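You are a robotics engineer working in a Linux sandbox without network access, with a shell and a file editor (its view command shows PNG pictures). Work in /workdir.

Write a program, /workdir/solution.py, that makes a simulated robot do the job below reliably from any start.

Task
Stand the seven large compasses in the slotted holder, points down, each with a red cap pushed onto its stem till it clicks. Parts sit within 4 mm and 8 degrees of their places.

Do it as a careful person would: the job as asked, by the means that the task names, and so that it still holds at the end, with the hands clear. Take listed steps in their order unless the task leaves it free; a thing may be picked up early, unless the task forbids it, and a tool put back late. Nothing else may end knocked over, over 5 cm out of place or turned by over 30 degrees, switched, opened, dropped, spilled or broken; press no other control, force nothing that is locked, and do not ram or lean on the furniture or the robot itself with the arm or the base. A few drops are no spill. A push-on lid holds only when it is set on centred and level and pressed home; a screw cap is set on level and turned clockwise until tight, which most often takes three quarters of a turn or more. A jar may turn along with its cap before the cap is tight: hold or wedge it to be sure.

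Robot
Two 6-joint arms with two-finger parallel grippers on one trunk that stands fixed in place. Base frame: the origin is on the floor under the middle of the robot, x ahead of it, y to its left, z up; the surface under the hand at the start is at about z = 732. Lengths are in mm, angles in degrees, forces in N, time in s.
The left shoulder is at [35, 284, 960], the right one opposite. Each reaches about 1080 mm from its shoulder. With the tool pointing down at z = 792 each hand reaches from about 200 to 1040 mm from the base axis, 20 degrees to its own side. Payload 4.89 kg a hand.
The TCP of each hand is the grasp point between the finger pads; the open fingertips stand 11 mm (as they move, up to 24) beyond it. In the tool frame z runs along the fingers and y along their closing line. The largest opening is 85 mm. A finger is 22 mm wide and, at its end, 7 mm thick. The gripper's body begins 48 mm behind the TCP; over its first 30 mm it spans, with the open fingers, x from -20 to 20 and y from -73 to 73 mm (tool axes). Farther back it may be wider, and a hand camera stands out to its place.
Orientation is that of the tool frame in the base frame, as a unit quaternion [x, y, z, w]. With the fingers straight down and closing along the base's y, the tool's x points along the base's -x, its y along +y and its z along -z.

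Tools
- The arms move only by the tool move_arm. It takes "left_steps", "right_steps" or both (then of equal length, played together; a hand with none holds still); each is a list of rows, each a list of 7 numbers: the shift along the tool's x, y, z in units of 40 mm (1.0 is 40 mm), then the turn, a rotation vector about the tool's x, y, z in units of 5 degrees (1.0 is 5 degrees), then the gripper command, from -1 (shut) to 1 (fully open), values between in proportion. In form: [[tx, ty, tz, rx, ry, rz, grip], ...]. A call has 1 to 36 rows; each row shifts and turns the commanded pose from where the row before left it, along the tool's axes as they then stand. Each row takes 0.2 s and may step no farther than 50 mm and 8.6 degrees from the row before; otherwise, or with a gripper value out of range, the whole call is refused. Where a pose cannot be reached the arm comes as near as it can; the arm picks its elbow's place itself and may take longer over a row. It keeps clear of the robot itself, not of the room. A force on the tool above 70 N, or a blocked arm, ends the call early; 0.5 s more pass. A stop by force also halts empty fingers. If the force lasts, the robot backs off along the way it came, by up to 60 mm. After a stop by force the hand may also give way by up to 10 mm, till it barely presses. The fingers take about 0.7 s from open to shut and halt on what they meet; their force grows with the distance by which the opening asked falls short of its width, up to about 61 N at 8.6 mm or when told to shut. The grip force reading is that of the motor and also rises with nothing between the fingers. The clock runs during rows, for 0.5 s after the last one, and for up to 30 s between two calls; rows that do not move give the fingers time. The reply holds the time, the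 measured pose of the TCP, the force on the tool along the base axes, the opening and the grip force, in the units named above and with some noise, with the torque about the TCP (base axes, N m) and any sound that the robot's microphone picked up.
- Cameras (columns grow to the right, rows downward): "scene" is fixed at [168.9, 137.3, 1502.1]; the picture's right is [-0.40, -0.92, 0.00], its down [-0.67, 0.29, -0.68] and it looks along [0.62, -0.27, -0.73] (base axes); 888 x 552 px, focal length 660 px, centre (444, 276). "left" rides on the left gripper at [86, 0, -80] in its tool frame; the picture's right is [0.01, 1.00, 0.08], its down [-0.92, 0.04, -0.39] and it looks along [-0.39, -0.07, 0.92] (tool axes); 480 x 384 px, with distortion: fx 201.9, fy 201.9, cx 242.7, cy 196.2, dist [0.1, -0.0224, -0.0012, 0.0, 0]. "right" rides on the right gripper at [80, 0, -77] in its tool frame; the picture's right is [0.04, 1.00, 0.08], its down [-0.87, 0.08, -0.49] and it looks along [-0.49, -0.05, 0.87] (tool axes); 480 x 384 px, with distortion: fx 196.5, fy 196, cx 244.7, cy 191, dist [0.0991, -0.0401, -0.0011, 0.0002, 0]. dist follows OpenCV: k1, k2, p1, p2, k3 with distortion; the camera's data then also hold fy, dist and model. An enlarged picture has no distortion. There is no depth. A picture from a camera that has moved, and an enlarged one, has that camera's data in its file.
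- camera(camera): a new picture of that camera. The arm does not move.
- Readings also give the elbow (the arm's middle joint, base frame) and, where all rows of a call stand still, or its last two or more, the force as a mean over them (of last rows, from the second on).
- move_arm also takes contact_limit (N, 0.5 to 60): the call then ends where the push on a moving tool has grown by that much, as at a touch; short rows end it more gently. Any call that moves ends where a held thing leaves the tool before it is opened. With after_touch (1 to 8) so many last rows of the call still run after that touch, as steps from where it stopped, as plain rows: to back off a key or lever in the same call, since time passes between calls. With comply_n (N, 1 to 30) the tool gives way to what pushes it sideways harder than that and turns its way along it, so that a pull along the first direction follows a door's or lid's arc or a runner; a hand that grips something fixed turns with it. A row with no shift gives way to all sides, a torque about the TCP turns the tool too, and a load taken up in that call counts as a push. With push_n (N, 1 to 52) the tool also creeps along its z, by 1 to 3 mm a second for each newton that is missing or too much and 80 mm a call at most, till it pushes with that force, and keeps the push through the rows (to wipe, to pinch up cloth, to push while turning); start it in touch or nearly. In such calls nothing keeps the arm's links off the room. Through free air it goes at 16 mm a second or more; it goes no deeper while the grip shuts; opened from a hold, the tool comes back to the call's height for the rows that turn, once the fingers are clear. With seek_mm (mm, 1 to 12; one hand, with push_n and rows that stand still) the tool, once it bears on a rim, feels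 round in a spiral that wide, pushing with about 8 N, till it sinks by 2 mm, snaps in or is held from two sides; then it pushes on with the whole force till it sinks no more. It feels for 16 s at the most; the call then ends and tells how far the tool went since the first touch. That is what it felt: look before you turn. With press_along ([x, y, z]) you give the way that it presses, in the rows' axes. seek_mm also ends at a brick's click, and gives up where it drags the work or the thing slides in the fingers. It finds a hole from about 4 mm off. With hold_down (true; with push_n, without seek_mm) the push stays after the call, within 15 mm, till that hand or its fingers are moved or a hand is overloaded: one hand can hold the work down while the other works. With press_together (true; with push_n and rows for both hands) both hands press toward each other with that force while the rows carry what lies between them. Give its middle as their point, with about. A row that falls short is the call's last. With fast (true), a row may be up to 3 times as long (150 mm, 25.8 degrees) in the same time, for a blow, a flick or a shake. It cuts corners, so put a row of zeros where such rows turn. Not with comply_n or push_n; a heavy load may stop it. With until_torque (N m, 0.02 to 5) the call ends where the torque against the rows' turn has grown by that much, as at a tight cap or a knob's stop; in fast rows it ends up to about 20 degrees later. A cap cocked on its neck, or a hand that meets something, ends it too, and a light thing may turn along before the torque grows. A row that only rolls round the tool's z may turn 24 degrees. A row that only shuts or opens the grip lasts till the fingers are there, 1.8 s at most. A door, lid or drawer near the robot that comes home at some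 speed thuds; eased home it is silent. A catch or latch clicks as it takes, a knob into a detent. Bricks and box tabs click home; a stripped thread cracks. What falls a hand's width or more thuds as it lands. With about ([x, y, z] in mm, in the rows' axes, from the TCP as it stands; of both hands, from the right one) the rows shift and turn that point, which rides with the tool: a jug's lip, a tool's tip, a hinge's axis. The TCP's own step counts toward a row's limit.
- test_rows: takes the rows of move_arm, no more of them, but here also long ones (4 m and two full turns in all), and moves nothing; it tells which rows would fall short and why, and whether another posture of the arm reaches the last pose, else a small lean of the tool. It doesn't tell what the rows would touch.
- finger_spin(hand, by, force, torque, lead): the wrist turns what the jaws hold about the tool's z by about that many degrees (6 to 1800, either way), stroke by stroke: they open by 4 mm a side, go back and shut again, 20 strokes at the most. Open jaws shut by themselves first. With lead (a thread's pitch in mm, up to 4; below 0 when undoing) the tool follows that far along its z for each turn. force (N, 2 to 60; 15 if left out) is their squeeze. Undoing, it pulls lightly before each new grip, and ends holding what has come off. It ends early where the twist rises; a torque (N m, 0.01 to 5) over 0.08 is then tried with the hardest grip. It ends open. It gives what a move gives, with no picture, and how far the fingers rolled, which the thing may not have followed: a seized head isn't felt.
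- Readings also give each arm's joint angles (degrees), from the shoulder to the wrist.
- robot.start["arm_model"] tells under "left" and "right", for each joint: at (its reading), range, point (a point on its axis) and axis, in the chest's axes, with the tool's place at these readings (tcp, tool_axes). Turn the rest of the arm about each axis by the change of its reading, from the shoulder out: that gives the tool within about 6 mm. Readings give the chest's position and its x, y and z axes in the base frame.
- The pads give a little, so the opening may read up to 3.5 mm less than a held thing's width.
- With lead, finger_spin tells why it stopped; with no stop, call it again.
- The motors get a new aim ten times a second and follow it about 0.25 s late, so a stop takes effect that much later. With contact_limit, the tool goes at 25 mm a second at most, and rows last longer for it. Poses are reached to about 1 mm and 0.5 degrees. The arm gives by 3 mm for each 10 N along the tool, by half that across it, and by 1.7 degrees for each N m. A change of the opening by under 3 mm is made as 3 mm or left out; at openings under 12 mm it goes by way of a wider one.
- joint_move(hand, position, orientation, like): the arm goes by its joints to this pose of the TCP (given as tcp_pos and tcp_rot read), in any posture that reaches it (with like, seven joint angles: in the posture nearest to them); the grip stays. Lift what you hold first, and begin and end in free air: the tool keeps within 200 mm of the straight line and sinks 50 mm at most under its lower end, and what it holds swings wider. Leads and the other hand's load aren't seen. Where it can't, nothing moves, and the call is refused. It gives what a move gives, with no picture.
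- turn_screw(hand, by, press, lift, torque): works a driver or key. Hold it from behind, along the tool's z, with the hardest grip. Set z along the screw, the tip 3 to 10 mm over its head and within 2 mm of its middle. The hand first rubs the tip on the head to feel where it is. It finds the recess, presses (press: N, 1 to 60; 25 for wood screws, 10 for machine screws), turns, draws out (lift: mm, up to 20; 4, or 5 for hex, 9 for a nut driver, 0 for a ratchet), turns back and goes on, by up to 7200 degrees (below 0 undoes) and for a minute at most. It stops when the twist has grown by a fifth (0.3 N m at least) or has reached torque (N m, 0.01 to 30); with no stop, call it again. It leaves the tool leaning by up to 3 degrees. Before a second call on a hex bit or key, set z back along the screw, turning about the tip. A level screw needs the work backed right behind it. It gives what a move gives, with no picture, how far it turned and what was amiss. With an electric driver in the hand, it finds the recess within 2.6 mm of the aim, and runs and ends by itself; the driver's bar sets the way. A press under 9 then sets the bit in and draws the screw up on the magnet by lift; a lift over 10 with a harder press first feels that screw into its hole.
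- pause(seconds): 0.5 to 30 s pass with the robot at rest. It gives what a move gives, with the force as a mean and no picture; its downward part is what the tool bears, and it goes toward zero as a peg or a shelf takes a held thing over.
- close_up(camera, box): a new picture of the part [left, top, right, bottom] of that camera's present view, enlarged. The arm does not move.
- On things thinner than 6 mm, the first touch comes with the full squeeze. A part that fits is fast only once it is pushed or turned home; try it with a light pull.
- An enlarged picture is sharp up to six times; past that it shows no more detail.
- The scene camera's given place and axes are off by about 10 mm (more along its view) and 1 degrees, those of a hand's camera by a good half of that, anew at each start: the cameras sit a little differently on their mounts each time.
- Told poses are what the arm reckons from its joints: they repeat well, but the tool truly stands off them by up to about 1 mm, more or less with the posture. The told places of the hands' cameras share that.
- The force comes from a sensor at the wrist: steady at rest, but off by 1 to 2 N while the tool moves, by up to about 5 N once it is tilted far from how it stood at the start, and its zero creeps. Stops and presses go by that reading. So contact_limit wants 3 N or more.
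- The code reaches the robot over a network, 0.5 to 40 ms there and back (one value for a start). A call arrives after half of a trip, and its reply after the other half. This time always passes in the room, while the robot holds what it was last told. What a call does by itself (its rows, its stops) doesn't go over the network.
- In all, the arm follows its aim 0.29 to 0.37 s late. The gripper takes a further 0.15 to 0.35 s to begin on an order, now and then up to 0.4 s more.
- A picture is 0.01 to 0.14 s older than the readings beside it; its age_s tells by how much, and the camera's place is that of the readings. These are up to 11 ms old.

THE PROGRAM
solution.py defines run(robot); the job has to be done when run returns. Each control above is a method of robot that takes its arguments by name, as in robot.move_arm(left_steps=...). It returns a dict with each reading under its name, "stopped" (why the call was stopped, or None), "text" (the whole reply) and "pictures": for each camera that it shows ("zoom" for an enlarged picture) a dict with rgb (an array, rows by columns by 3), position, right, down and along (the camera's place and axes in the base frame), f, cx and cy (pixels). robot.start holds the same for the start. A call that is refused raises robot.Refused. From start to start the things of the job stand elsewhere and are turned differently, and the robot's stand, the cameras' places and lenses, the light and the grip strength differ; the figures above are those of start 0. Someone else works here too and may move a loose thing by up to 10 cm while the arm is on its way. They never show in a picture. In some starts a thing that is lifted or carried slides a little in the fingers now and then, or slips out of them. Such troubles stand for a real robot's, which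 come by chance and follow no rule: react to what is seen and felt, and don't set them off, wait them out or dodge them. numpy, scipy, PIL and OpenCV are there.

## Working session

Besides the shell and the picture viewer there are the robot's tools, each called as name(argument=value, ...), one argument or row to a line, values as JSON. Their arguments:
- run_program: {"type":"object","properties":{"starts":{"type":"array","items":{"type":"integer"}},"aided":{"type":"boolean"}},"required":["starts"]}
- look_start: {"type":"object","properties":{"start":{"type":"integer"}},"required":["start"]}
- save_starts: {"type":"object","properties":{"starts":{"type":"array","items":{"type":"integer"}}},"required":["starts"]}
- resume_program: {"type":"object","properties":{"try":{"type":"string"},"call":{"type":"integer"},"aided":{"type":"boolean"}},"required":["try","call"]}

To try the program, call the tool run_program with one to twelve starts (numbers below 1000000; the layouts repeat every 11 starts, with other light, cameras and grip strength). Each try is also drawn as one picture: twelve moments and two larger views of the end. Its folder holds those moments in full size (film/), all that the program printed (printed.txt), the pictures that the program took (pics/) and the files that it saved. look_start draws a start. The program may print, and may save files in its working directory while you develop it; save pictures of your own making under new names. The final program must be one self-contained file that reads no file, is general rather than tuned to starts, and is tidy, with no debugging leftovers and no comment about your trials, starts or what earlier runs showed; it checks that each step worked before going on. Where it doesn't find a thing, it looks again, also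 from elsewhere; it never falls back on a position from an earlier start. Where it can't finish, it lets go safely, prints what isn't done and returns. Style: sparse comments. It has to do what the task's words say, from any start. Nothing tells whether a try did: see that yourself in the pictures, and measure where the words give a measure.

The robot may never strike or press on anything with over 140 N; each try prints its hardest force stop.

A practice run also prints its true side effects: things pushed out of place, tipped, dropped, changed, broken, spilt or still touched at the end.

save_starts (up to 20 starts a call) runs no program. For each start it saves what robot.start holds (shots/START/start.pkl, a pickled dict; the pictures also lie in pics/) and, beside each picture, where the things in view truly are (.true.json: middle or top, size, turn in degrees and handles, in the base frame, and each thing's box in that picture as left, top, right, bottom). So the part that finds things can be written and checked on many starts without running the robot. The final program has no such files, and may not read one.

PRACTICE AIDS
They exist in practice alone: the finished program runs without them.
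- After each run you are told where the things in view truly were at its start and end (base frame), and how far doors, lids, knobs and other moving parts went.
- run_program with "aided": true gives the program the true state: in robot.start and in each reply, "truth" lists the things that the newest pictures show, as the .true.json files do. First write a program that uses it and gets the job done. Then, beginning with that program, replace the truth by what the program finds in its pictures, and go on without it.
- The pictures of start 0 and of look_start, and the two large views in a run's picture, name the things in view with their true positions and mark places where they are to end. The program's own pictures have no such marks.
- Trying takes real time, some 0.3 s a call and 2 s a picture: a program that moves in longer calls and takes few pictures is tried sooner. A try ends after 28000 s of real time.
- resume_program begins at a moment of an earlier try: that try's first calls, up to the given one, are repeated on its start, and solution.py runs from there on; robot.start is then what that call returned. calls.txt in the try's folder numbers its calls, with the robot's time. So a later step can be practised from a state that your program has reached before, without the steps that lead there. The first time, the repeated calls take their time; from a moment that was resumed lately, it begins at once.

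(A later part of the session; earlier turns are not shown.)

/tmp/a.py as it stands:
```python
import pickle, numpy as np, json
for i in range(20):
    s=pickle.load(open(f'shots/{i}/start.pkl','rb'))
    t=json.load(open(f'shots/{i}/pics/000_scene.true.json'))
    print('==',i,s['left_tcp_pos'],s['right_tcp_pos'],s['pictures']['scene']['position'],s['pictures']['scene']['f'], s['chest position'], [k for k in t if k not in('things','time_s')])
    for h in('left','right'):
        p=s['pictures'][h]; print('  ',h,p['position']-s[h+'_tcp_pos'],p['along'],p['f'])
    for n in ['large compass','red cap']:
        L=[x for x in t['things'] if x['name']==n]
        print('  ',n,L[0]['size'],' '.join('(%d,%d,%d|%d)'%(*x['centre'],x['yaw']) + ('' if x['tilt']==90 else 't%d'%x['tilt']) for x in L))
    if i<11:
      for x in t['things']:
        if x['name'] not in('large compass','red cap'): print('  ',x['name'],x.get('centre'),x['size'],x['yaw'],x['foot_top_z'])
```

```bash
cd /workdir; sed -i "s/print('  ',x\['name'\],x.get.*/print('  ',{k:v for k,v in x.items() if k!='box'})/" /tmp/a.py; python3 /tmp/a.py
```

```text
== 0 [646.2, 178.2, 1056.3] [560.1, -297.2, 1046.6] [ 168.9  137.3 1502.1] 659.6 [0.0, 0.1, 959.9] []
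   left [-86.9   0.6  79.9] [ 0.3924 -0.0693 -0.9172] 201.9
   right [-80.1   0.   77.3] [ 0.495  -0.0541 -0.8672] 196.5
   large compass [22.0, 12.0, 155.0] (988,-44,750|174) (948,-63,750|-7) (888,-60,750|-171) (851,-52,750|178) (818,-48,750|-11) (773,-36,750|173) (726,-48,750|177)
   red cap [9.0, 9.0, 21.0] (659,-26,736|152) (776,-215,736|75) (449,-103,736|-83) (575,-223,736|111) (755,-254,742|-48) (513,-122,742|51) (431,-282,736|93)
   {'name': 'leaflet', 'centre': [752.0, -470.0, 855.0], 'size': [390.0, 179.0, 246.0], 'yaw': -174.0, 'tilt': 0, 'foot_top_z': [732.0, 978.0]}
   {'name': 'peg board', 'centre': [579.0, -106.0, 737.0], 'size': [170.0, 95.0, 11.0], 'yaw': 167.0, 'tilt': 0, 'foot_top_z': [732.0, 743.0]}
== 1 [588.4, 293.5, 1069.3] [555.8, -235.8, 1089.9] [ 557.3  122.3 1741.2] 644.0 [0.1, -0.0, 960.0] []
   left [-82.1   7.   79.1] [ 0.4963  0.0468 -0.8669] 153.2
   right [-80.9   0.9  76.4] [ 4.587e-01  1.000e-04 -8.886e-01] 205.2
   large compass [22.0, 12.0, 155.0] (727,326,740|-79) (740,264,740|99) (727,225,740|-85) (727,187,740|-99) (728,148,740|77) (695,100,740|-86) (724,58,740|-98)
   red cap [9.0, 9.0, 21.0] (665,-270,725|-99) (791,-315,725|-69) (669,-156,725|-34) (828,-76,725|54) (773,-242,731|44) (752,-17,725|-117) (690,-117,731|90)
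   {'name': 'pencil leg', 'centre': [702.0, 317.0, 740.0], 'moves': 'turns', 'axis': [0.0, 0.0, 1.0], 'pivot': [750.0, 326.0, 740.0], 'now': 0.0, 'shut_open': [0.0, 60.0]}
   {'name': 'pencil leg', 'centre': [713.0, 265.0, 740.0], 'moves': 'turns', 'axis': [0.0, 0.0, -1.0], 'pivot': [761.0, 272.0, 740.0], 'now': 0.0, 'shut_open': [0.0, 60.0]}
== 2 [523.7, 200.2, 1090.0] [565.8, -263.6, 1037.0] [1241.3  457.6 1416.7] 694.3 [0.1, 0.1, 960.1] []
   left [-79.4   0.4  75.4] [ 4.904e-01  5.000e-04 -8.715e-01] 162.3
   right [-83.9  -2.8  75. ] [ 0.3876 -0.0647 -0.9195] 203.4
   large compass [22.0, 12.0, 155.0] (1015,-58,757|175) (984,-39,757|-17) (935,-41,757|164) (899,-28,757|167) (867,-9,757|-20) (827,4,757|163) (788,17,757|161)
   red cap [9.0, 9.0, 21.0] (617,-81,741|130) (511,-251,741|-8) (703,-142,741|-97) (523,-20,741|-27) (699,-122,741|131) (590,-132,741|97) (650,-119,741|-58)
   {'name': 'leaflet', 'centre': [865.0, -353.0, 876.0], 'size': [443.0, 203.0, 280.0], 'yaw': -180.0, 'tilt': 0, 'foot_top_z': [736.0, 1016.0]}
   {'name': 'peg board', 'centre': [641.0, 38.0, 742.0], 'size': [170.0, 95.0, 11.0], 'yaw': 21.0, 'tilt': 180, 'foot_top_z': [736.0, 747.0]}
== 3 [560.7, 5.3, 1045.0] [559.7, -468.8, 1115.3] [ 205.9  -40.4 1435.9] 696.6 [-0.1, 0.0, 960.2] []
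   left [-79.4   0.2  78.4] [ 0.3813 -0.0515 -0.923 ] 186.5
   right [-74.2   3.3  74.5] [ 0.4959  0.0196 -0.8682] 203.4
   large compass [22.0, 12.0, 155.0] (1067,-266,759|162) (1014,-238,758|-5) (974,-254,759|172) (936,-248,759|164) (887,-227,759|-7) (836,-214,758|172) (792,-217,759|168)
   red cap [9.0, 9.0, 21.0] (697,-248,744|145) (541,-366,744|1) (616,-300,750|-177) (699,-144,744|105) (865,-385,744|110) (633,-126,744|43) (559,-246,750|30)
   {'name': 'peg board', 'centre': [562.0, -274.0, 745.0], 'size': [170.0, 95.0, 11.0], 'yaw': 172.0, 'tilt': 0, 'foot_top_z': [740.0, 751.0]}
   {'name': 'pencil leg', 'centre': [794.0, -190.0, 758.0], 'moves': 'turns', 'axis': [0.0, 0.0, 1.0], 'pivot': [784.0, -238.0, 759.0], 'now': 0.0, 'shut_open': [0.0, 60.0]}
== 4 [554.0, 85.5, 1036.3] [650.2, -357.0, 1046.4] [ 269.1   97.9 1577. ] 669.6 [0.1, 0.2, 960.0] []
   left [-77.4  -0.8  76.6] [ 0.4565  0.0432 -0.8887] 194.3
   right [-85.4   0.6  80.2] [ 0.3836  0.0663 -0.9211] 219.7
   large compass [22.0, 12.0, 155.0] (1023,-137,756|-178)t93 (987,-117,759|-2) (951,-124,759|171) (901,-115,759|179) (851,-123,759|5) (815,-114,759|180) (768,-91,759|-178)
   red cap [9.0, 9.0, 21.0] (674,-37,743|9) (613,-57,743|-130) (694,-91,743|1) (527,-51,743|50) (629,-257,747|122)t64 (532,-97,743|107) (523,-344,743|127)
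   {'name': 'leaflet', 'centre': [770.0, -456.0, 863.0], 'size': [393.0, 180.0, 248.0], 'yaw': 179.0, 'tilt': 0, 'foot_top_z': [739.0, 987.0]}
   {'name': 'pencil leg', 'centre': [763.0, -65.0, 759.0], 'moves': 'turns', 'axis': [0.01, 0.0, 1.0], 'pivot': [765.0, -114.0, 759.0], 'now': 0.0, 'shut_open': [0.0, 60.0]}
== 5 [602.4, 99.1, 1024.8] [525.6, -419.3, 1024.0] [  59.4   41.1 1436.7] 623.0 [0.1, -0.0, 960.1] []
   left [-84.7   4.3  78.6] [ 0.5018  0.0109 -0.865 ] 216.9
   right [-80.7   1.1  75.3] [ 0.4301  0.0295 -0.9023] 204.1
   large compass [22.0, 12.0, 155.0] (1061,-200,750|-176) (1026,-202,750|-6) (982,-198,750|176) (937,-201,750|-176) (900,-205,750|-6) (850,-188,750|176) (807,-184,750|174)
   red cap [9.0, 9.0, 21.0] (534,-180,741|-180) (529,-295,735|-21) (516,-234,741|126) (515,-345,735|81) (412,-154,735|49) (435,-264,735|131) (718,-264,735|-97)
   {'name': 'leaflet', 'centre': [610.0, -542.0, 868.0], 'size': [437.0, 200.0, 276.0], 'yaw': -173.0, 'tilt': 0, 'foot_top_z': [730.0, 1006.0]}
   {'name': 'peg board', 'centre': [574.0, -202.0, 736.0], 'size': [170.0, 95.0, 11.0], 'yaw': -168.0, 'tilt': 0, 'foot_top_z': [730.0, 741.0]}
== 6 [553.2, 92.4, 1040.1] [483.2, -447.0, 1037.6] [1373.1  154.3 1339.2] 609.6 [0.1, 0.0, 959.9] []
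   left [-79.1  -0.6  74.9] [ 0.4973 -0.0431 -0.8666] 208.0
   right [-76.6  -4.8  75.7] [ 0.4744 -0.0225 -0.88  ] 174.6
   large compass [22.0, 12.0, 155.0] (1023,-168,758|175) (976,-160,758|2) (918,-126,758|179) (879,-147,758|-176) (842,-149,758|-12) (801,-137,758|170) (764,-124,758|171)
   red cap [9.0, 9.0, 21.0] (666,-5,743|92) (567,-111,749|143) (425,-252,743|-115) (600,-31,743|-31) (610,-225,743|28) (695,-209,743|170) (600,68,743|2)
   {'name': 'leaflet', 'centre': [641.0, -451.0, 867.0], 'size': [406.0, 186.0, 256.0], 'yaw': 176.0, 'tilt': 0, 'foot_top_z': [738.0, 995.0]}
   {'name': 'peg board', 'centre': [580.0, -138.0, 744.0], 'size': [170.0, 95.0, 11.0], 'yaw': 177.0, 'tilt': 0, 'foot_top_z': [738.0, 749.0]}
== 7 [555.2, 78.2, 1054.8] [548.9, -331.5, 1064.5] [1287.   130.8 1535.4] 659.9 [-0.0, -0.1, 959.9] []
   left [-81.    0.9  74.6] [ 0.3645  0.0504 -0.9299] 187.2
   right [-82.4  -5.9  77.4] [ 3.985e-01  1.000e-04 -9.172e-01] 183.4
   large compass [22.0, 12.0, 155.0] (1048,-234,752|155) (1012,-212,752|-22) (971,-190,752|160) (929,-181,752|159) (886,-178,752|-15) (855,-147,752|147) (809,-148,752|148)
   red cap [9.0, 9.0, 21.0] (676,-248,743|170) (445,-132,737|-71) (618,-117,737|-13) (612,-162,737|20) (717,-191,737|120) (712,-58,737|20) (538,-290,743|155)
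   {'name': 'peg board', 'centre': [599.0, -245.0, 738.0], 'size': [170.0, 95.0, 11.0], 'yaw': -155.0, 'tilt': 0, 'foot_top_z': [732.0, 743.0]}
   {'name': 'leaflet', 'centre': [801.0, -537.0, 864.0], 'size': [418.0, 192.0, 264.0], 'yaw': -179.0, 'tilt': 0, 'foot_top_z': [732.0, 996.0]}
== 8 [591.9, 226.0, 1006.5] [612.8, -284.7, 1101.4] [ 669.7  486.  1540. ] 662.8 [-0.0, 0.1, 960.2] []
   left [-80.7   3.5  76.7] [ 0.4577  0.0474 -0.8879] 198.2
   right [-77.9  -4.8  77.3] [ 0.4926  0.0642 -0.8679] 190.8
   large compass [22.0, 12.0, 155.0] (773,225,742|-96) (743,173,742|89) (724,141,742|-97)t91 (737,102,742|-102) (748,47,742|87) (726,-4,742|-106) (734,-52,742|-99)
   red cap [9.0, 9.0, 21.0] (903,-245,726|-117) (813,-245,731|-143) (869,-127,726|-73) (654,-293,726|-102) (701,-346,726|45) (718,-87,726|172) (795,-132,731|172)
   {'name': 'pencil leg', 'centre': [717.0, 178.0, 742.0], 'moves': 'turns', 'axis': [0.0, 0.0, -1.0], 'pivot': [766.0, 177.0, 742.0], 'now': 0.0, 'shut_open': [0.0, 60.0]}
   {'name': 'pencil leg', 'centre': [696.0, 140.0, 742.0], 'moves': 'turns', 'axis': [0.01, 0.0, 1.0], 'pivot': [745.0, 134.0, 742.0], 'now': -0.0, 'shut_open': [0.0, 60.0]}
== 9 [628.9, 217.6, 1032.0] [592.6, -282.2, 1025.4] [ 166.    93.1 1615.6] 652.8 [-0.1, -0.1, 960.0] []
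   left [-85.9   2.5  79.3] [ 0.448   0.0532 -0.8925] 192.1
   right [-79.3   3.9  80.2] [ 0.4925  0.0366 -0.8695] 205.0
   large compass [22.0, 12.0, 155.0] (1014,-180,754|148) (983,-169,754|-42) (929,-146,754|151) (907,-123,754|141) (855,-104,754|-27) (816,-75,754|146) (775,-61,754|145)
   red cap [9.0, 9.0, 21.0] (476,57,738|-86) (573,-23,738|-156) (613,94,738|57) (534,-190,738|155) (413,-205,738|111) (505,28,738|110) (828,34,738|148)
   {'name': 'leaflet', 'centre': [646.0, -423.0, 867.0], 'size': [423.0, 194.0, 267.0], 'yaw': -175.0, 'tilt': 0, 'foot_top_z': [733.0, 1000.0]}
   {'name': 'peg board', 'centre': [558.0, -108.0, 739.0], 'size': [170.0, 95.0, 11.0], 'yaw': -180.0, 'tilt': 180, 'foot_top_z': [733.0, 744.0]}
== 10 [531.8, 174.7, 1024.1] [525.1, -318.2, 1022.1] [ 680.   192.1 1753.9] 751.0 [-0.1, -0.1, 959.9] []
   left [-83.4  -2.7  78.1] [ 0.4288  0.0115 -0.9034] 217.3
   right [-83.3  -4.3  75.9] [ 0.3805 -0.0496 -0.9235] 182.1
   large compass [22.0, 12.0, 155.0] (980,-40,753|-171) (942,-56,752|0) (903,-66,752|173) (858,-58,752|-179) (809,-66,752|6) (773,-51,753|-176) (715,-73,752|172)
   red cap [9.0, 9.0, 21.0] (627,-186,736|17) (710,-198,736|178) (444,-35,736|152) (541,-54,742|-98) (435,-168,736|67) (659,29,736|-104) (467,-281,736|64)
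   {'name': 'peg board', 'centre': [586.0, -59.0, 737.0], 'size': [170.0, 95.0, 11.0], 'yaw': -177.0, 'tilt': 0, 'foot_top_z': [732.0, 743.0]}
   {'name': 'pencil leg', 'centre': [714.0, -46.0, 753.0], 'moves': 'turns', 'axis': [0.0, 0.0, 1.0], 'pivot': [707.0, -94.0, 752.0], 'now': -0.0, 'shut_open': [0.0, 60.0]}
== 11 [544.0, 134.9, 1091.7] [637.1, -361.3, 1027.0] [1332.2  104.4 1441. ] 632.6 [0.1, -0.2, 959.9] []
   left [-82.1   2.5  79.2] [ 0.4206 -0.064  -0.905 ] 158.5
   right [-83.2   2.6  80.3] [ 0.4218 -0.0299 -0.9062] 187.3
   large compass [22.0, 12.0, 155.0] (988,-44,750|174) (948,-63,750|-7) (888,-60,750|-171) (851,-52,750|178) (818,-48,750|-11) (773,-36,750|173) (726,-48,750|177)
   red cap [9.0, 9.0, 21.0] (659,-26,736|152) (776,-215,736|75) (449,-103,736|-83) (575,-223,736|111) (755,-254,742|-48) (513,-122,742|51) (431,-282,736|93)
== 12 [640.0, 317.6, 1056.3] [587.7, -200.7, 1047.3] [ 196.6 -887.8 1503. ] 758.3 [-0.1, 0.1, 959.8] []
   left [-78.   -1.5  73.3] [ 0.5059 -0.0317 -0.862 ] 219.3
   right [-84.1  -5.1  77.7] [ 0.3866 -0.005  -0.9223] 179.6
   large compass [22.0, 12.0, 155.0] (727,326,740|-79) (740,264,740|99) (727,225,740|-85) (727,187,740|-99) (728,148,740|77) (695,100,740|-86) (724,58,740|-98)
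   red cap [9.0, 9.0, 21.0] (664,-271,725|-99) (790,-314,725|111) (669,-156,725|-34) (828,-76,725|54) (773,-242,731|44) (752,-17,725|-117) (690,-117,731|90)
== 13 [547.7, 119.7, 1109.2] [541.5, -284.1, 1041.7] [1133.1  312.7 1601.3] 631.4 [0.0, 0.0, 959.7] []
   left [-82.2  -2.1  76.6] [ 0.3959 -0.0198 -0.9181] 202.4
   right [-82.4  -1.7  79.6] [ 0.4803  0.0681 -0.8745] 165.5
   large compass [22.0, 12.0, 155.0] (1015,-58,757|175) (984,-39,757|-17) (935,-41,757|164) (899,-28,757|167) (867,-9,757|-20) (827,4,757|163) (788,17,757|161)
   red cap [9.0, 9.0, 21.0] (617,-82,741|-50) (510,-251,741|-8) (710,-142,741|-104) (523,-20,741|-27) (699,-122,741|131) (590,-132,741|97) (650,-119,741|-58)
== 14 [553.6, 90.6, 1080.7] [451.3, -391.5, 1049.6] [1412.2   41.3 1448.8] 630.2 [-0.2, -0.0, 959.9] []
   left [-83.8   2.1  75.7] [ 0.4412  0.0275 -0.897 ] 172.1
   right [-80.    0.8  74.1] [ 0.3545  0.0072 -0.9351] 212.7
   large compass [22.0, 12.0, 155.0] (1068,-266,759|162) (1014,-238,758|-5) (974,-253,759|172) (936,-248,759|164) (887,-227,759|-7) (836,-214,758|172) (793,-217,759|168)
   red cap [9.0, 9.0, 21.0] (698,-248,744|145) (541,-365,744|-179) (617,-300,750|-177) (699,-144,744|105) (866,-385,744|112) (633,-125,744|43) (560,-246,750|30)
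== 15 [544.2, 134.6, 1128.7] [480.4, -287.8, 1076.2] [ 282.3  115.7 1581.7] 695.2 [-0.0, 0.0, 959.9] []
   left [-82.   -3.8  78.4] [ 0.4411  0.0236 -0.8971] 199.1
   right [-79.3   4.6  74.8] [ 0.368  -0.0561 -0.9281] 219.8
   large compass [22.0, 12.0, 155.0] (1023,-137,756|-178)t93 (987,-117,759|-2) (951,-124,759|171) (901,-115,759|179) (851,-123,759|5) (815,-114,759|180) (768,-91,759|-178)
   red cap [9.0, 9.0, 21.0] (675,-36,743|-171) (613,-58,743|50) (694,-91,743|1) (527,-51,743|50) (629,-257,747|122)t64 (530,-95,743|114) (523,-344,743|127)
== 16 [558.8, 45.3, 1036.4] [428.4, -453.3, 1086.7] [ 155.6  -48.2 1550. ] 580.6 [-0.0, -0.0, 959.9] []
   left [-80.6   2.3  80.1] [ 0.355   0.0535 -0.9334] 196.5
   right [-82.6  -3.3  75.4] [ 0.5063 -0.0507 -0.8608] 197.3
   large compass [22.0, 12.0, 155.0] (1061,-200,750|-176) (1026,-202,750|-6) (981,-199,750|176) (937,-202,750|-176) (900,-205,750|-6) (850,-188,750|176) (807,-184,750|174)
   red cap [9.0, 9.0, 21.0] (534,-180,741|-180) (529,-295,735|-21) (516,-234,741|126) (515,-345,735|-99) (412,-154,735|49) (435,-264,735|131) (718,-265,735|-97)
== 17 [470.4, 58.1, 1127.8] [449.2, -426.0, 1112.0] [ 603.3  131.3 1733.5] 758.3 [-0.2, -0.0, 960.0] []
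   left [-79.3  -3.8  77. ] [ 0.4632  0.0359 -0.8855] 184.5
   right [-76.4   5.2  76.1] [ 0.4208  0.0438 -0.9061] 193.2
   large compass [22.0, 12.0, 155.0] (1023,-168,758|175) (976,-160,758|2) (918,-126,758|179) (879,-147,758|-176) (842,-149,758|-12) (801,-137,758|170) (764,-124,758|171)
   red cap [9.0, 9.0, 21.0] (666,-5,743|92) (567,-111,749|143) (425,-253,743|-115) (600,-31,743|-31) (610,-221,743|28) (695,-209,743|170) (600,68,743|2)
== 18 [473.1, 34.7, 1114.9] [570.5, -441.4, 1059.0] [1330.1  215.6 1443.2] 682.0 [-0.1, -0.3, 960.0] []
   left [-84.4   3.1  75.5] [ 0.4321  0.0016 -0.9019] 199.7
   right [-76.2  -3.4  76.1] [ 0.3511  0.0091 -0.9363] 195.3
   large compass [22.0, 12.0, 155.0] (1048,-234,752|155) (1012,-212,752|-22) (971,-190,752|160) (929,-181,752|159) (886,-178,752|-15) (855,-147,752|147) (809,-148,752|148)
   red cap [9.0, 9.0, 21.0] (676,-248,743|170) (445,-132,737|-71) (618,-117,737|-13) (612,-162,737|20) (717,-191,737|120) (712,-58,737|20) (538,-290,743|155)
== 19 [558.2, 247.3, 1071.6] [625.0, -301.9, 1074.2] [ 592.6  563.1 1460.2] 644.0 [-0.0, 0.0, 960.1] []
   left [-76.    5.8  72.9] [ 0.459   0.053  -0.8868] 201.1
   right [-77.2  -4.4  76.7] [ 0.351   0.0169 -0.9363] 197.6
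   large compass [22.0, 12.0, 155.0] (773,225,742|-96) (743,173,742|89) (724,141,742|-97)t91 (737,102,742|-102) (748,47,742|87) (726,-4,742|-106) (734,-52,742|-99)
   red cap [9.0, 9.0, 21.0] (903,-245,726|-117) (813,-245,731|-143) (869,-127,726|-73) (654,-293,726|-102) (701,-346,726|45) (718,-87,726|172) (795,-132,731|172)
```

View /workdir/runs/002_start2/pics/000_scene.png

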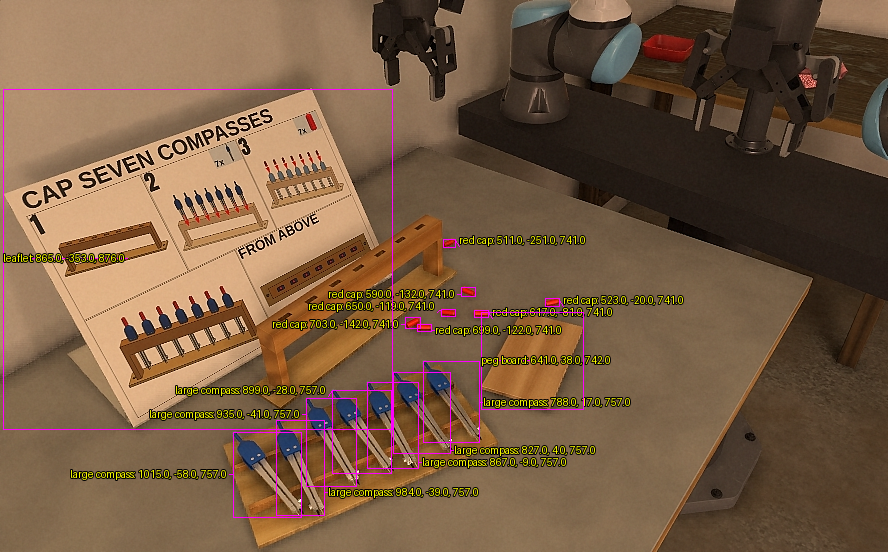

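```bash
cd /workdir; cat > solution.py <<'E'
import numpy as np, time
from scipy.spatial.transform import Rotation as Ro
def run(robot):
    r=robot.close_up(camera='scene',box=[330,270,478,362])
    print(r['text']); print({k:v for k,v in r['pictures']['zoom'].items() if k!='rgb'}, r['pictures']['zoom']['rgb'].shape)
    r=robot.close_up(camera='scene',box=[540,270,688,390])
    print({k:v for k,v in r['pictures']['zoom'].items() if k!='rgb'}, r['pictures']['zoom']['rgb'].shape)
    r=robot.close_up(camera='scene',box=[590,40,790,220])
    r=robot.close_up(camera='scene',box=[70,100,290,300])
    r=robot.joint_move(hand='right',position=[770,-60,810],orientation=[0,1,0,0])
    print(r['text'], r.keys())
    r=robot.camera(camera='right')
    print(r['text'], r.keys())
    for b in ([140,40,340,200],[140,80,240,160],[240,80,340,160],[0,0,480,384]):
        r=robot.close_up(camera='right',box=b)
        print(r['text'],{k:v for k,v in r['pictures']['zoom'].items() if k!='rgb'}, r['pictures']['zoom']['rgb'].shape)
    r=robot.move_arm(right_steps=[[0,0,-1,0,0,0,-1]]*3)
    print(r['text'], r.keys(), r['pictures'].keys())
    r=robot.joint_move(hand='right',position=[700,-280,900],orientation=[0,1,0,0])
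    r=robot.camera(camera='right')
    r=robot.close_up(camera='right',box=[140,40,340,200])
    r=robot.camera(camera='scene')
    print(r.get('truth'))
E
```

```text
(no output)
```

run_program(
  starts=[0],
  aided=true,
)

```text
start 0: the program ran to its end; ended at 6 s after 15 calls; force stops 0; side effects: none; picture: runs/003_start0/film.png
truly, at the start (base frame, mm): large compass middle [988.0, -44.0, 750.0], turned 174.0 degrees; large compass middle [948.0, -63.0, 750.0], turned -7.0 degrees; large compass middle [888.0, -60.0, 750.0], turned -171.0 degrees; large compass middle [851.0, -52.0, 750.0], turned 178.0 degrees; large compass middle [818.0, -48.0, 750.0], turned -11.0 degrees; large compass middle [773.0, -36.0, 750.0], turned 173.0 degrees; large compass middle [726.0, -48.0, 750.0], turned 177.0 degrees; red cap middle [659.0, -26.0, 736.0], turned 152.0 degrees; red cap middle [776.0, -215.0, 736.0], turned 75.0 degrees; red cap middle [449.0, -103.0, 736.0], turned -83.0 degrees; red cap middle [575.0, -223.0, 736.0], turned 111.0 degrees; red cap middle [755.0, -254.0, 742.0], turned -48.0 degrees; red cap middle [513.0, -122.0, 742.0], turned 51.0 degrees; red cap middle [431.0, -282.0, 736.0], turned 93.0 degrees; leaflet middle [752.0, -470.0, 855.0], turned -174.0 degrees; peg board middle [579.0, -106.0, 737.0], turned 167.0 degrees
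truly, at the end (base frame, mm): large compass middle [988.0, -44.0, 750.0], turned 174.0 degrees; large compass middle [948.0, -63.0, 750.0], turned -7.0 degrees; large compass middle [888.0, -60.0, 750.0], turned -171.0 degrees; large compass middle [851.0, -52.0, 750.0], turned 178.0 degrees; large compass middle [818.0, -48.0, 750.0], turned -11.0 degrees; large compass middle [773.0, -36.0, 750.0], turned 173.0 degrees; large compass middle [726.0, -48.0, 750.0], turned 177.0 degrees; red cap middle [659.0, -26.0, 736.0], turned 152.0 degrees; red cap middle [776.0, -215.0, 736.0], turned 75.0 degrees; red cap middle [449.0, -103.0, 736.0], turned -83.0 degrees; red cap middle [575.0, -223.0, 736.0], turned 111.0 degrees; red cap middle [755.0, -254.0, 742.0], turned -48.0 degrees; red cap middle [513.0, -122.0, 742.0], turned 51.0 degrees; red cap middle [431.0, -282.0, 736.0], turned 93.0 degrees; leaflet middle [752.0, -470.0, 855.0], turned -174.0 degrees; peg board middle [579.0, -106.0, 737.0], turned 167.0 degrees
truly, parts that move: pencil leg turns from 0 (shut) to 60 (open) degrees: 0 at the start, 0 to 0 on the way, 0 at the end; pencil leg turns from 0 (shut) to 60 (open) degrees: -0 at the start, -0 to -0 on the way, -0 at the end
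_tcp_rot', 'right_wrist_force', 'right_torque', 'right_grip_width', 'right_finger_force', 'right_joint angles', 'right_elbow', "right joints allow a turn about the tool's z of", 'chest position', 'chest axes', 'truth', 'pictures']) dict_keys([])
[{'name': 'large compass', 'centre': [988.0, -44.0, 750.0], 'size': [22.0, 12.0, 155.0], 'yaw': 174.0, 'tilt': 90, 'foot_top_z': [744.0, 756.0]}, {'name': 'large compass', 'centre': [948.0, -63.0, 750.0], 'size': [22.0, 12.0, 155.0], 'yaw': -7.0, 'tilt': 90, 'foot_top_z': [744.0, 756.0]}, {'name': 'large compass', 'centre': [888.0, -60.0, 750.0], 'size': [22.0, 12.0, 155.0], 'yaw': -171.0, 'tilt': 90, 'foot_top_z': [744.0, 756.0]}, {'name': 'large compass', 'centre': [851.0, -52.0, 750.0], 'size': [22.0, 12.0, 155.0], 'yaw': 178.0, 'tilt': 90, 'foot_top_z': [744.0, 756.0]}, {'name': 'large compass', 'centre': [818.0, -48.0, 750.0], 'size': [22.0, 12.0, 155.0], 'yaw': -11.0, 'tilt': 90, 'foot_top_z': [744.0, 756.0]}, {'name': 'large compass', 'centre': [773.0, -36.0, 750.0], 'size': [22.0, 12.0, 155.0], 'yaw': 173.0, 'tilt': 90, 'foot_top_z': [744.0, 756.0]}, {'name': 'large compass', 'centre': [726.0, -48.0, 750.0], 'size': [22.0, 12.0, 155.0], 'yaw': 177.0, 'tilt': 90, 'foot_top_z': [744.0, 756.0]}, {'name': 'red cap', 'centre': [659.0, -26.0, 736.0], 'size': [9.0, 9.0, 21.0], 'yaw': 152.0, 'tilt': 90, 'foot_top_z': [732.0, 741.0]}, {'name': 'red cap', 'centre': [776.0, -215.0, 736.0], 'size': [9.0, 9.0, 21.0], 'yaw': 75.0, 'tilt': 90, 'foot_top_z': [732.0, 741.0]}, {'name': 'red cap', 'centre': [449.0, -103.0, 736.0], 'size': [9.0, 9.0, 21.0], 'yaw': -83.0, 'tilt': 90, 'foot_top_z': [732.0, 741.0]}, {'name': 'red cap', 'centre': [575.0, -223.0, 736.0], 'size': [9.0, 9.0, 21.0], 'yaw': 111.0, 'tilt': 90, 'foot_top_z': [732.0, 741.0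]}, {'name': 'red cap', 'centre': [755.0, -254.0, 742.0], 'size': [9.0, 9.0, 21.0], 'yaw': -48.0, 'tilt': 90, 'foot_top_z': [736.0, 748.0]}, {'name': 'red cap', 'centre': [513.0, -122.0, 742.0], 'size': [9.0, 9.0, 21.0], 'yaw': 51.0, 'tilt': 90, 'foot_top_z': [738.0, 747.0]}, {'name': 'red cap', 'centre': [431.0, -282.0, 736.0], 'size': [9.0, 9.0, 21.0], 'yaw': 93.0, 'tilt': 90, 'foot_top_z': [732.0, 741.0]}, {'name': 'leaflet', 'centre': [752.0, -470.0, 855.0], 'size': [390.0, 179.0, 246.0], 'yaw': -174.0, 'tilt': 0, 'foot_top_z': [732.0, 978.0]}, {'name': 'peg board', 'centre': [579.0, -106.0, 737.0], 'size': [170.0, 95.0, 11.0], 'yaw': 167.0, 'tilt': 0, 'foot_top_z': [732.0, 743.0]}]
```

```bash
cd /workdir/runs/003_start0; ls . pics film; cat calls.txt; grep -v "^left_\|^chest\|^\[{" printed.txt | cut -c1-420 | awk 'NR<=14 || (NR>=15 && NR<=30) || /position.: array/' | head -70
```

```text
.:
calls.txt
film
film.png
pics
printed.txt
solution.py

film:
00_0s.png
01_0s.png
02_6s.png
03_6s.png
04_6s.png
05_6s.png
06_6s.png
07_6s.png
08_6s.png
09_6s.png
10_6s.png
11_6s.png

pics:
000_left.json
000_left.png
000_right.json
000_right.png
000_scene.json
000_scene.png
001_zoom.json
001_zoom.png
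002_zoom.json
002_zoom.png
003_zoom.json
003_zoom.png
004_zoom.json
004_zoom.png
006_right.json
006_right.png
007_zoom.json
007_zoom.png
008_zoom.json
008_zoom.png
009_zoom.json
009_zoom.png
010_zoom.json
010_zoom.png
014_right.json
014_right.png
015_zoom.json
015_zoom.png
016_scene.json
016_scene.png
1 0.1 s close_up
2 0.1 s close_up
3 0.1 s close_up
4 0.1 s close_up
5 1.9 s joint_move
6 1.9 s camera
7 1.9 s close_up
8 1.9 s close_up
9 1.9 s close_up
10 1.9 s close_up
11 3.1 s move_arm
12 5.5 s joint_move
13 5.5 s camera
14 5.5 s close_up
15 5.5 s camera
6.00 times; it has an f, cx and cy of its own
{'position': array([ 168.9,  137.3, 1502.1]), 'right': array([-0.4015, -0.9158,  0.    ]), 'down': array([-0.6718,  0.2946, -0.6796]), 'along': array([ 0.6224, -0.2729, -0.7336]), 'f': 3957.6, 'cx': 684.0, 'cy': 36.0, 'age_s': 0.038} (552, 888, 3)
{'position': array([ 168.9,  137.3, 1502.1]), 'right': array([-0.4015, -0.9158,  0.    ]), 'down': array([-0.6718,  0.2946, -0.6796]), 'along': array([ 0.6224, -0.2729, -0.7336]), 'f': 3034.2, 'cx': -338.0, 'cy': 27.6, 'age_s': 0.025} (552, 888, 3)
time_s: 1.9
right_tcp_pos: [770.2, -59.6, 810.0]
right_tcp_rot: [-0.001, 1.0, -0.001, -0.002]
right_wrist_force: [-0.2, -0.1, 0.2]
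right_torque: [0.01, -0.04, -0.01]
right_grip_width: 85.2
right_finger_force: 0.0
right_joint angles: [17.2, 51.7, 0.0, 64.3, 115.7, 90.1, 17.2]
right_elbow: [376.0, -313.9, 1224.1]
taken dict_keys(['stopped', 'text', 'taken', 'truth', 'pictures'])
2.45 times; it has an f, cx and cy of its own {'position': array([690.5, -58.9, 887.2]), 'right': array([-0.0413,  0.9953, -0.0876]), 'down': array([0.869 , 0.0791, 0.4884]), 'along': array([ 0.4931, -0.0559, -0.8682]), 'f': 482.0, 'cx': 250.9, 'cy': 358.7, 'age_s': 0.034} (384, 480, 3)
4.92 times; it has an f, cx and cy of its own {'position': array([690.4, -58.9, 887.2]), 'right': array([-0.0412,  0.9953, -0.0875]), 'down': array([0.869 , 0.079 , 0.4886]), 'along': array([ 0.4932, -0.0558, -0.8681]), 'f': 966.5, 'cx': 502.3, 'cy': 532.5, 'age_s': 0.044} (384, 480, 3)
4.90 times; it has an f, cx and cy of its own {'position': array([690.4, -58.9, 887.2]), 'right': array([-0.0412,  0.9953, -0.0874]), 'down': array([0.8689, 0.0789, 0.4887]), 'along': array([ 0.4933, -0.0557, -0.868 ]), 'f': 963.2, 'cx': 23.0, 'cy': 531.6, 'age_s': 0.02} (384, 480, 3)
0.99 times; it has an f, cx and cy of its own {'position': array([690.3, -59. , 887.2]), 'right': array([-0.0411,  0.9953, -0.0872]), 'down': array([0.8688, 0.0787, 0.4889]), 'along': array([ 0.4935, -0.0556, -0.868 ]), 'f': 193.9, 'cx': 247.9, 'cy': 188.6, 'age_s': 0.03} (384, 480, 3)
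time_s: 3.1
right_tcp_pos: [770.0, -60.1, 929.8]
right_tcp_rot: [0.0, 1.0, 0.0, -0.001]
right_wrist_force: [-0.1, -0.3, 0.1]
right_torque: [0.03, -0.02, -0.02]
right_grip_width: 0.0
right_finger_force: 39.2
right_joint angles: [17.2, 45.4, 0.0, 57.3, 102.6, 90.0, 17.2]
right_elbow: [346.9, -324.0, 1258.0]
right joints allow a turn about the tool's z of: [150.0, -190.0]
```

```bash
cd /workdir; mkdir -p dev; cat > dev/mont.py <<'E'
import sys, numpy as np
from PIL import Image, ImageDraw
import os
cols=int(sys.argv[1]); fs=sys.argv[2:]
sc=float(os.environ.get('S',1))
ims=[Image.open(f).convert('RGB') for f in fs]
ims=[i.resize((int(i.width*sc),int(i.height*sc)),Image.LANCZOS) for i in ims]
w=max(i.width for i in ims);h=max(i.height for i in ims)
rows=(len(ims)+cols-1)//cols
M=Image.new('RGB',(w*cols,h*rows))
for k,i in enumerate(ims):
    ImageDraw.Draw(i).text((2,2),os.path.basename(fs[k])[:-4],fill=(255,255,0))
    M.paste(i,((k%cols)*w,(k//cols)*h))
M.save(os.environ.get('O','/tmp/m.png'))
E
cd runs/003_start0/pics; python3 /workdir/dev/mont.py 2 00[1-4]_zoom.png;  O=/tmp/n.png python3 /workdir/dev/mont.py 3 006_right.png 00[789]_zoom.png 014_right.png 015_zoom.png
```

```text
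(no output)
```

View /tmp/m.png

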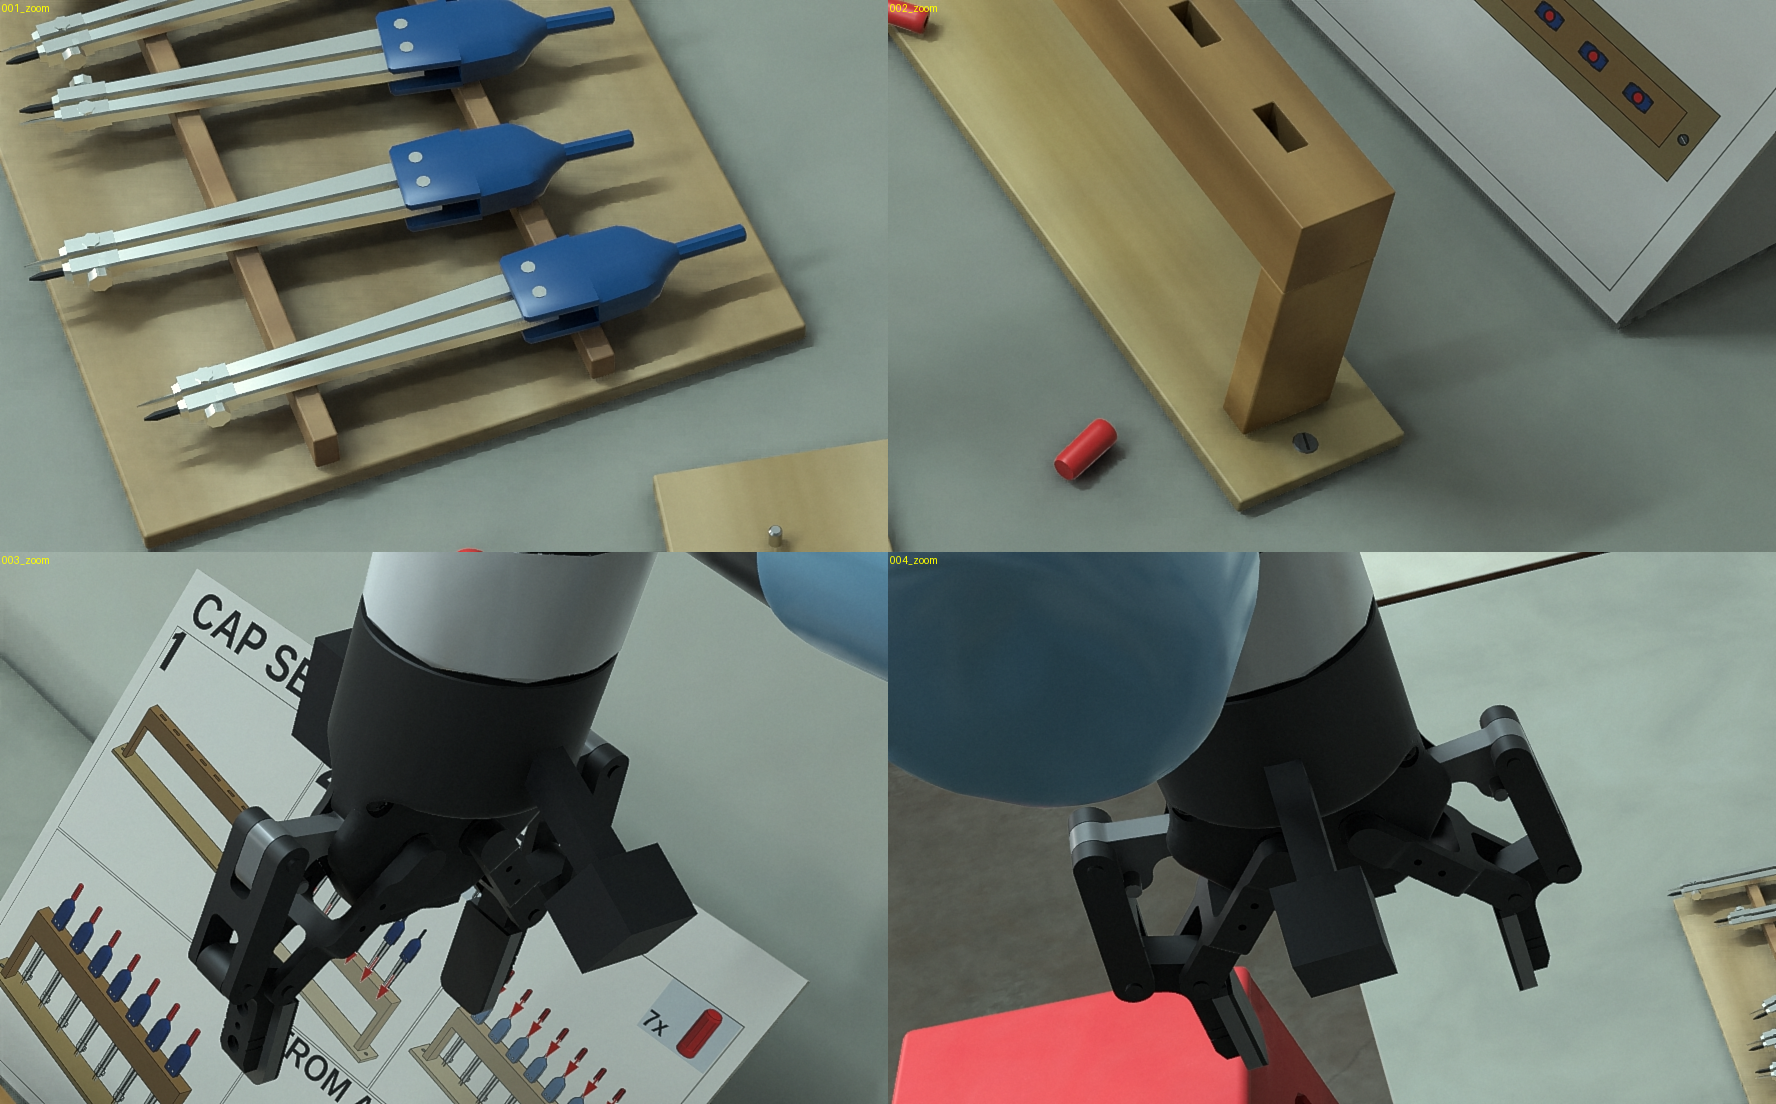

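View /tmp/n.png

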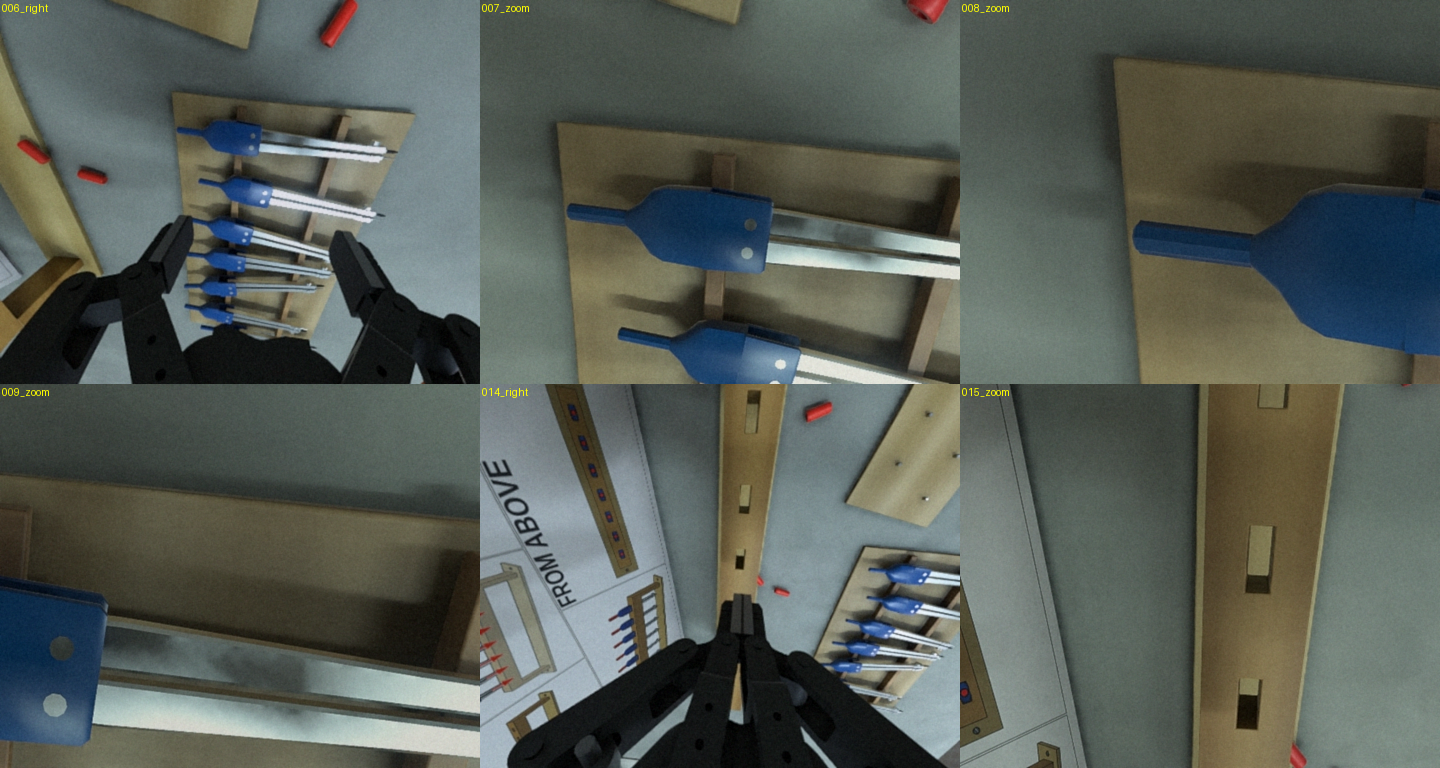

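```bash
cd /workdir; cat > /tmp/a.py <<'E'
import pickle, numpy as np, json
np.set_printoptions(precision=0,suppress=True)
px={0:((507,180),(603,298)),1:((321,229),(477,149)),2:((287,316),(419,227)),3:((501,215),(617,340)),4:((516,182),(615,325)),5:((472,186),(552,279)),6:((311,296),(402,207)),7:((265,346),(360,221)),8:((312,312),(394,165)),9:((555,212),(620,351)),10:((440,193),(632,246))}
for i in range(11):
    s=pickle.load(open(f'shots/{i}/start.pkl','rb'))
    T=[]
    for c in('scene','left','right'): T+=json.load(open(f'shots/{i}/pics/000_{c}.true.json'))['things']
    z=min(x['foot_top_z'][0] for x in T if 'foot_top_z' in x)
    p=s['pictures']['scene']
    P=[]
    for u,v in px[i]:
        d=p['along']+p['right']*(u-p['cx'])/p['f']+p['down']*(v-p['cy'])/p['f']
        P.append(p['position']+d*(z+108-p['position'][2])/d[2])
    l=[x for x in T if x['name']=='leaflet']
    d=P[0]-P[1]
    print(i,z,P[0],P[1],round(np.linalg.norm(d)/6,1),round(np.degrees(np.arctan2(d[1],d[0]))),[(x['centre'],x['size'],x['yaw']) for x in l[:1]], set(x['name'] for x in T)-{'leaflet','red cap','large compass','peg board','pencil leg'})
for i in range(3):
    s=pickle.load(open(f'shots/{i}/start.pkl','rb'))
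    print(s['arm_model']['right']['point'][:2],s['arm_model']['left']['point'][:2])
E
python3 /tmp/a.py
```

```text
0 732.0 [ 880. -283.  840.] [ 609. -286.  840.] 45.1 1 [([752.0, -470.0, 855.0], [390.0, 179.0, 246.0], -174.0)] set()
1 720.0 [889. 136. 828.] [ 879. -128.  828.] 44.1 88 [] set()
2 735.0 [ 903. -163.  843.] [ 641. -195.  843.] 44.1 7 [([865.0, -353.0, 876.0], [443.0, 203.0, 280.0], -180.0)] set()
3 738.0 [ 881. -441.  846.] [ 616. -449.  846.] 44.2 2 [] set()
4 737.0 [ 898. -312.  845.] [ 612. -304.  845.] 47.6 -2 [([770.0, -456.0, 863.0], [393.0, 180.0, 248.0], 179.0)] set()
5 730.0 [ 891. -368.  838.] [ 622. -370.  838.] 44.8 1 [([610.0, -542.0, 868.0], [437.0, 200.0, 276.0], -173.0)] set()
6 737.0 [ 829. -279.  845.] [ 550. -280.  845.] 46.6 0 [([641.0, -451.0, 867.0], [406.0, 186.0, 256.0], 176.0)] set()
7 732.0 [ 946. -325.  840.] [ 684. -351.  840.] 43.8 6 [([801.0, -537.0, 864.0], [418.0, 192.0, 264.0], -179.0)] set()
8 721.0 [968. 104. 829.] [ 959. -174.  829.] 46.3 88 [] set()
9 733.0 [ 838. -233.  841.] [ 571. -240.  841.] 44.7 1 [([646.0, -423.0, 867.0], [423.0, 194.0, 267.0], -175.0)] set()
10 732.0 [ 841. -256.  840.] [ 574. -265.  840.] 44.4 2 [] set()
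[[60.0, -420.0, 0.0], [63.3, -282.0, 0.0]] [[60.0, 420.0, 0.0], [35.5, 284.2, 0.0]]
[[60.0, -420.0, 0.0], [46.3, -282.7, 0.0]] [[60.0, 420.0, 0.0], [62.0, 282.0, 0.0]]
[[60.0, -420.0, 0.0], [54.0, -282.1, 0.0]] [[60.0, 420.0, 0.0], [35.5, 284.2, 0.0]]
```

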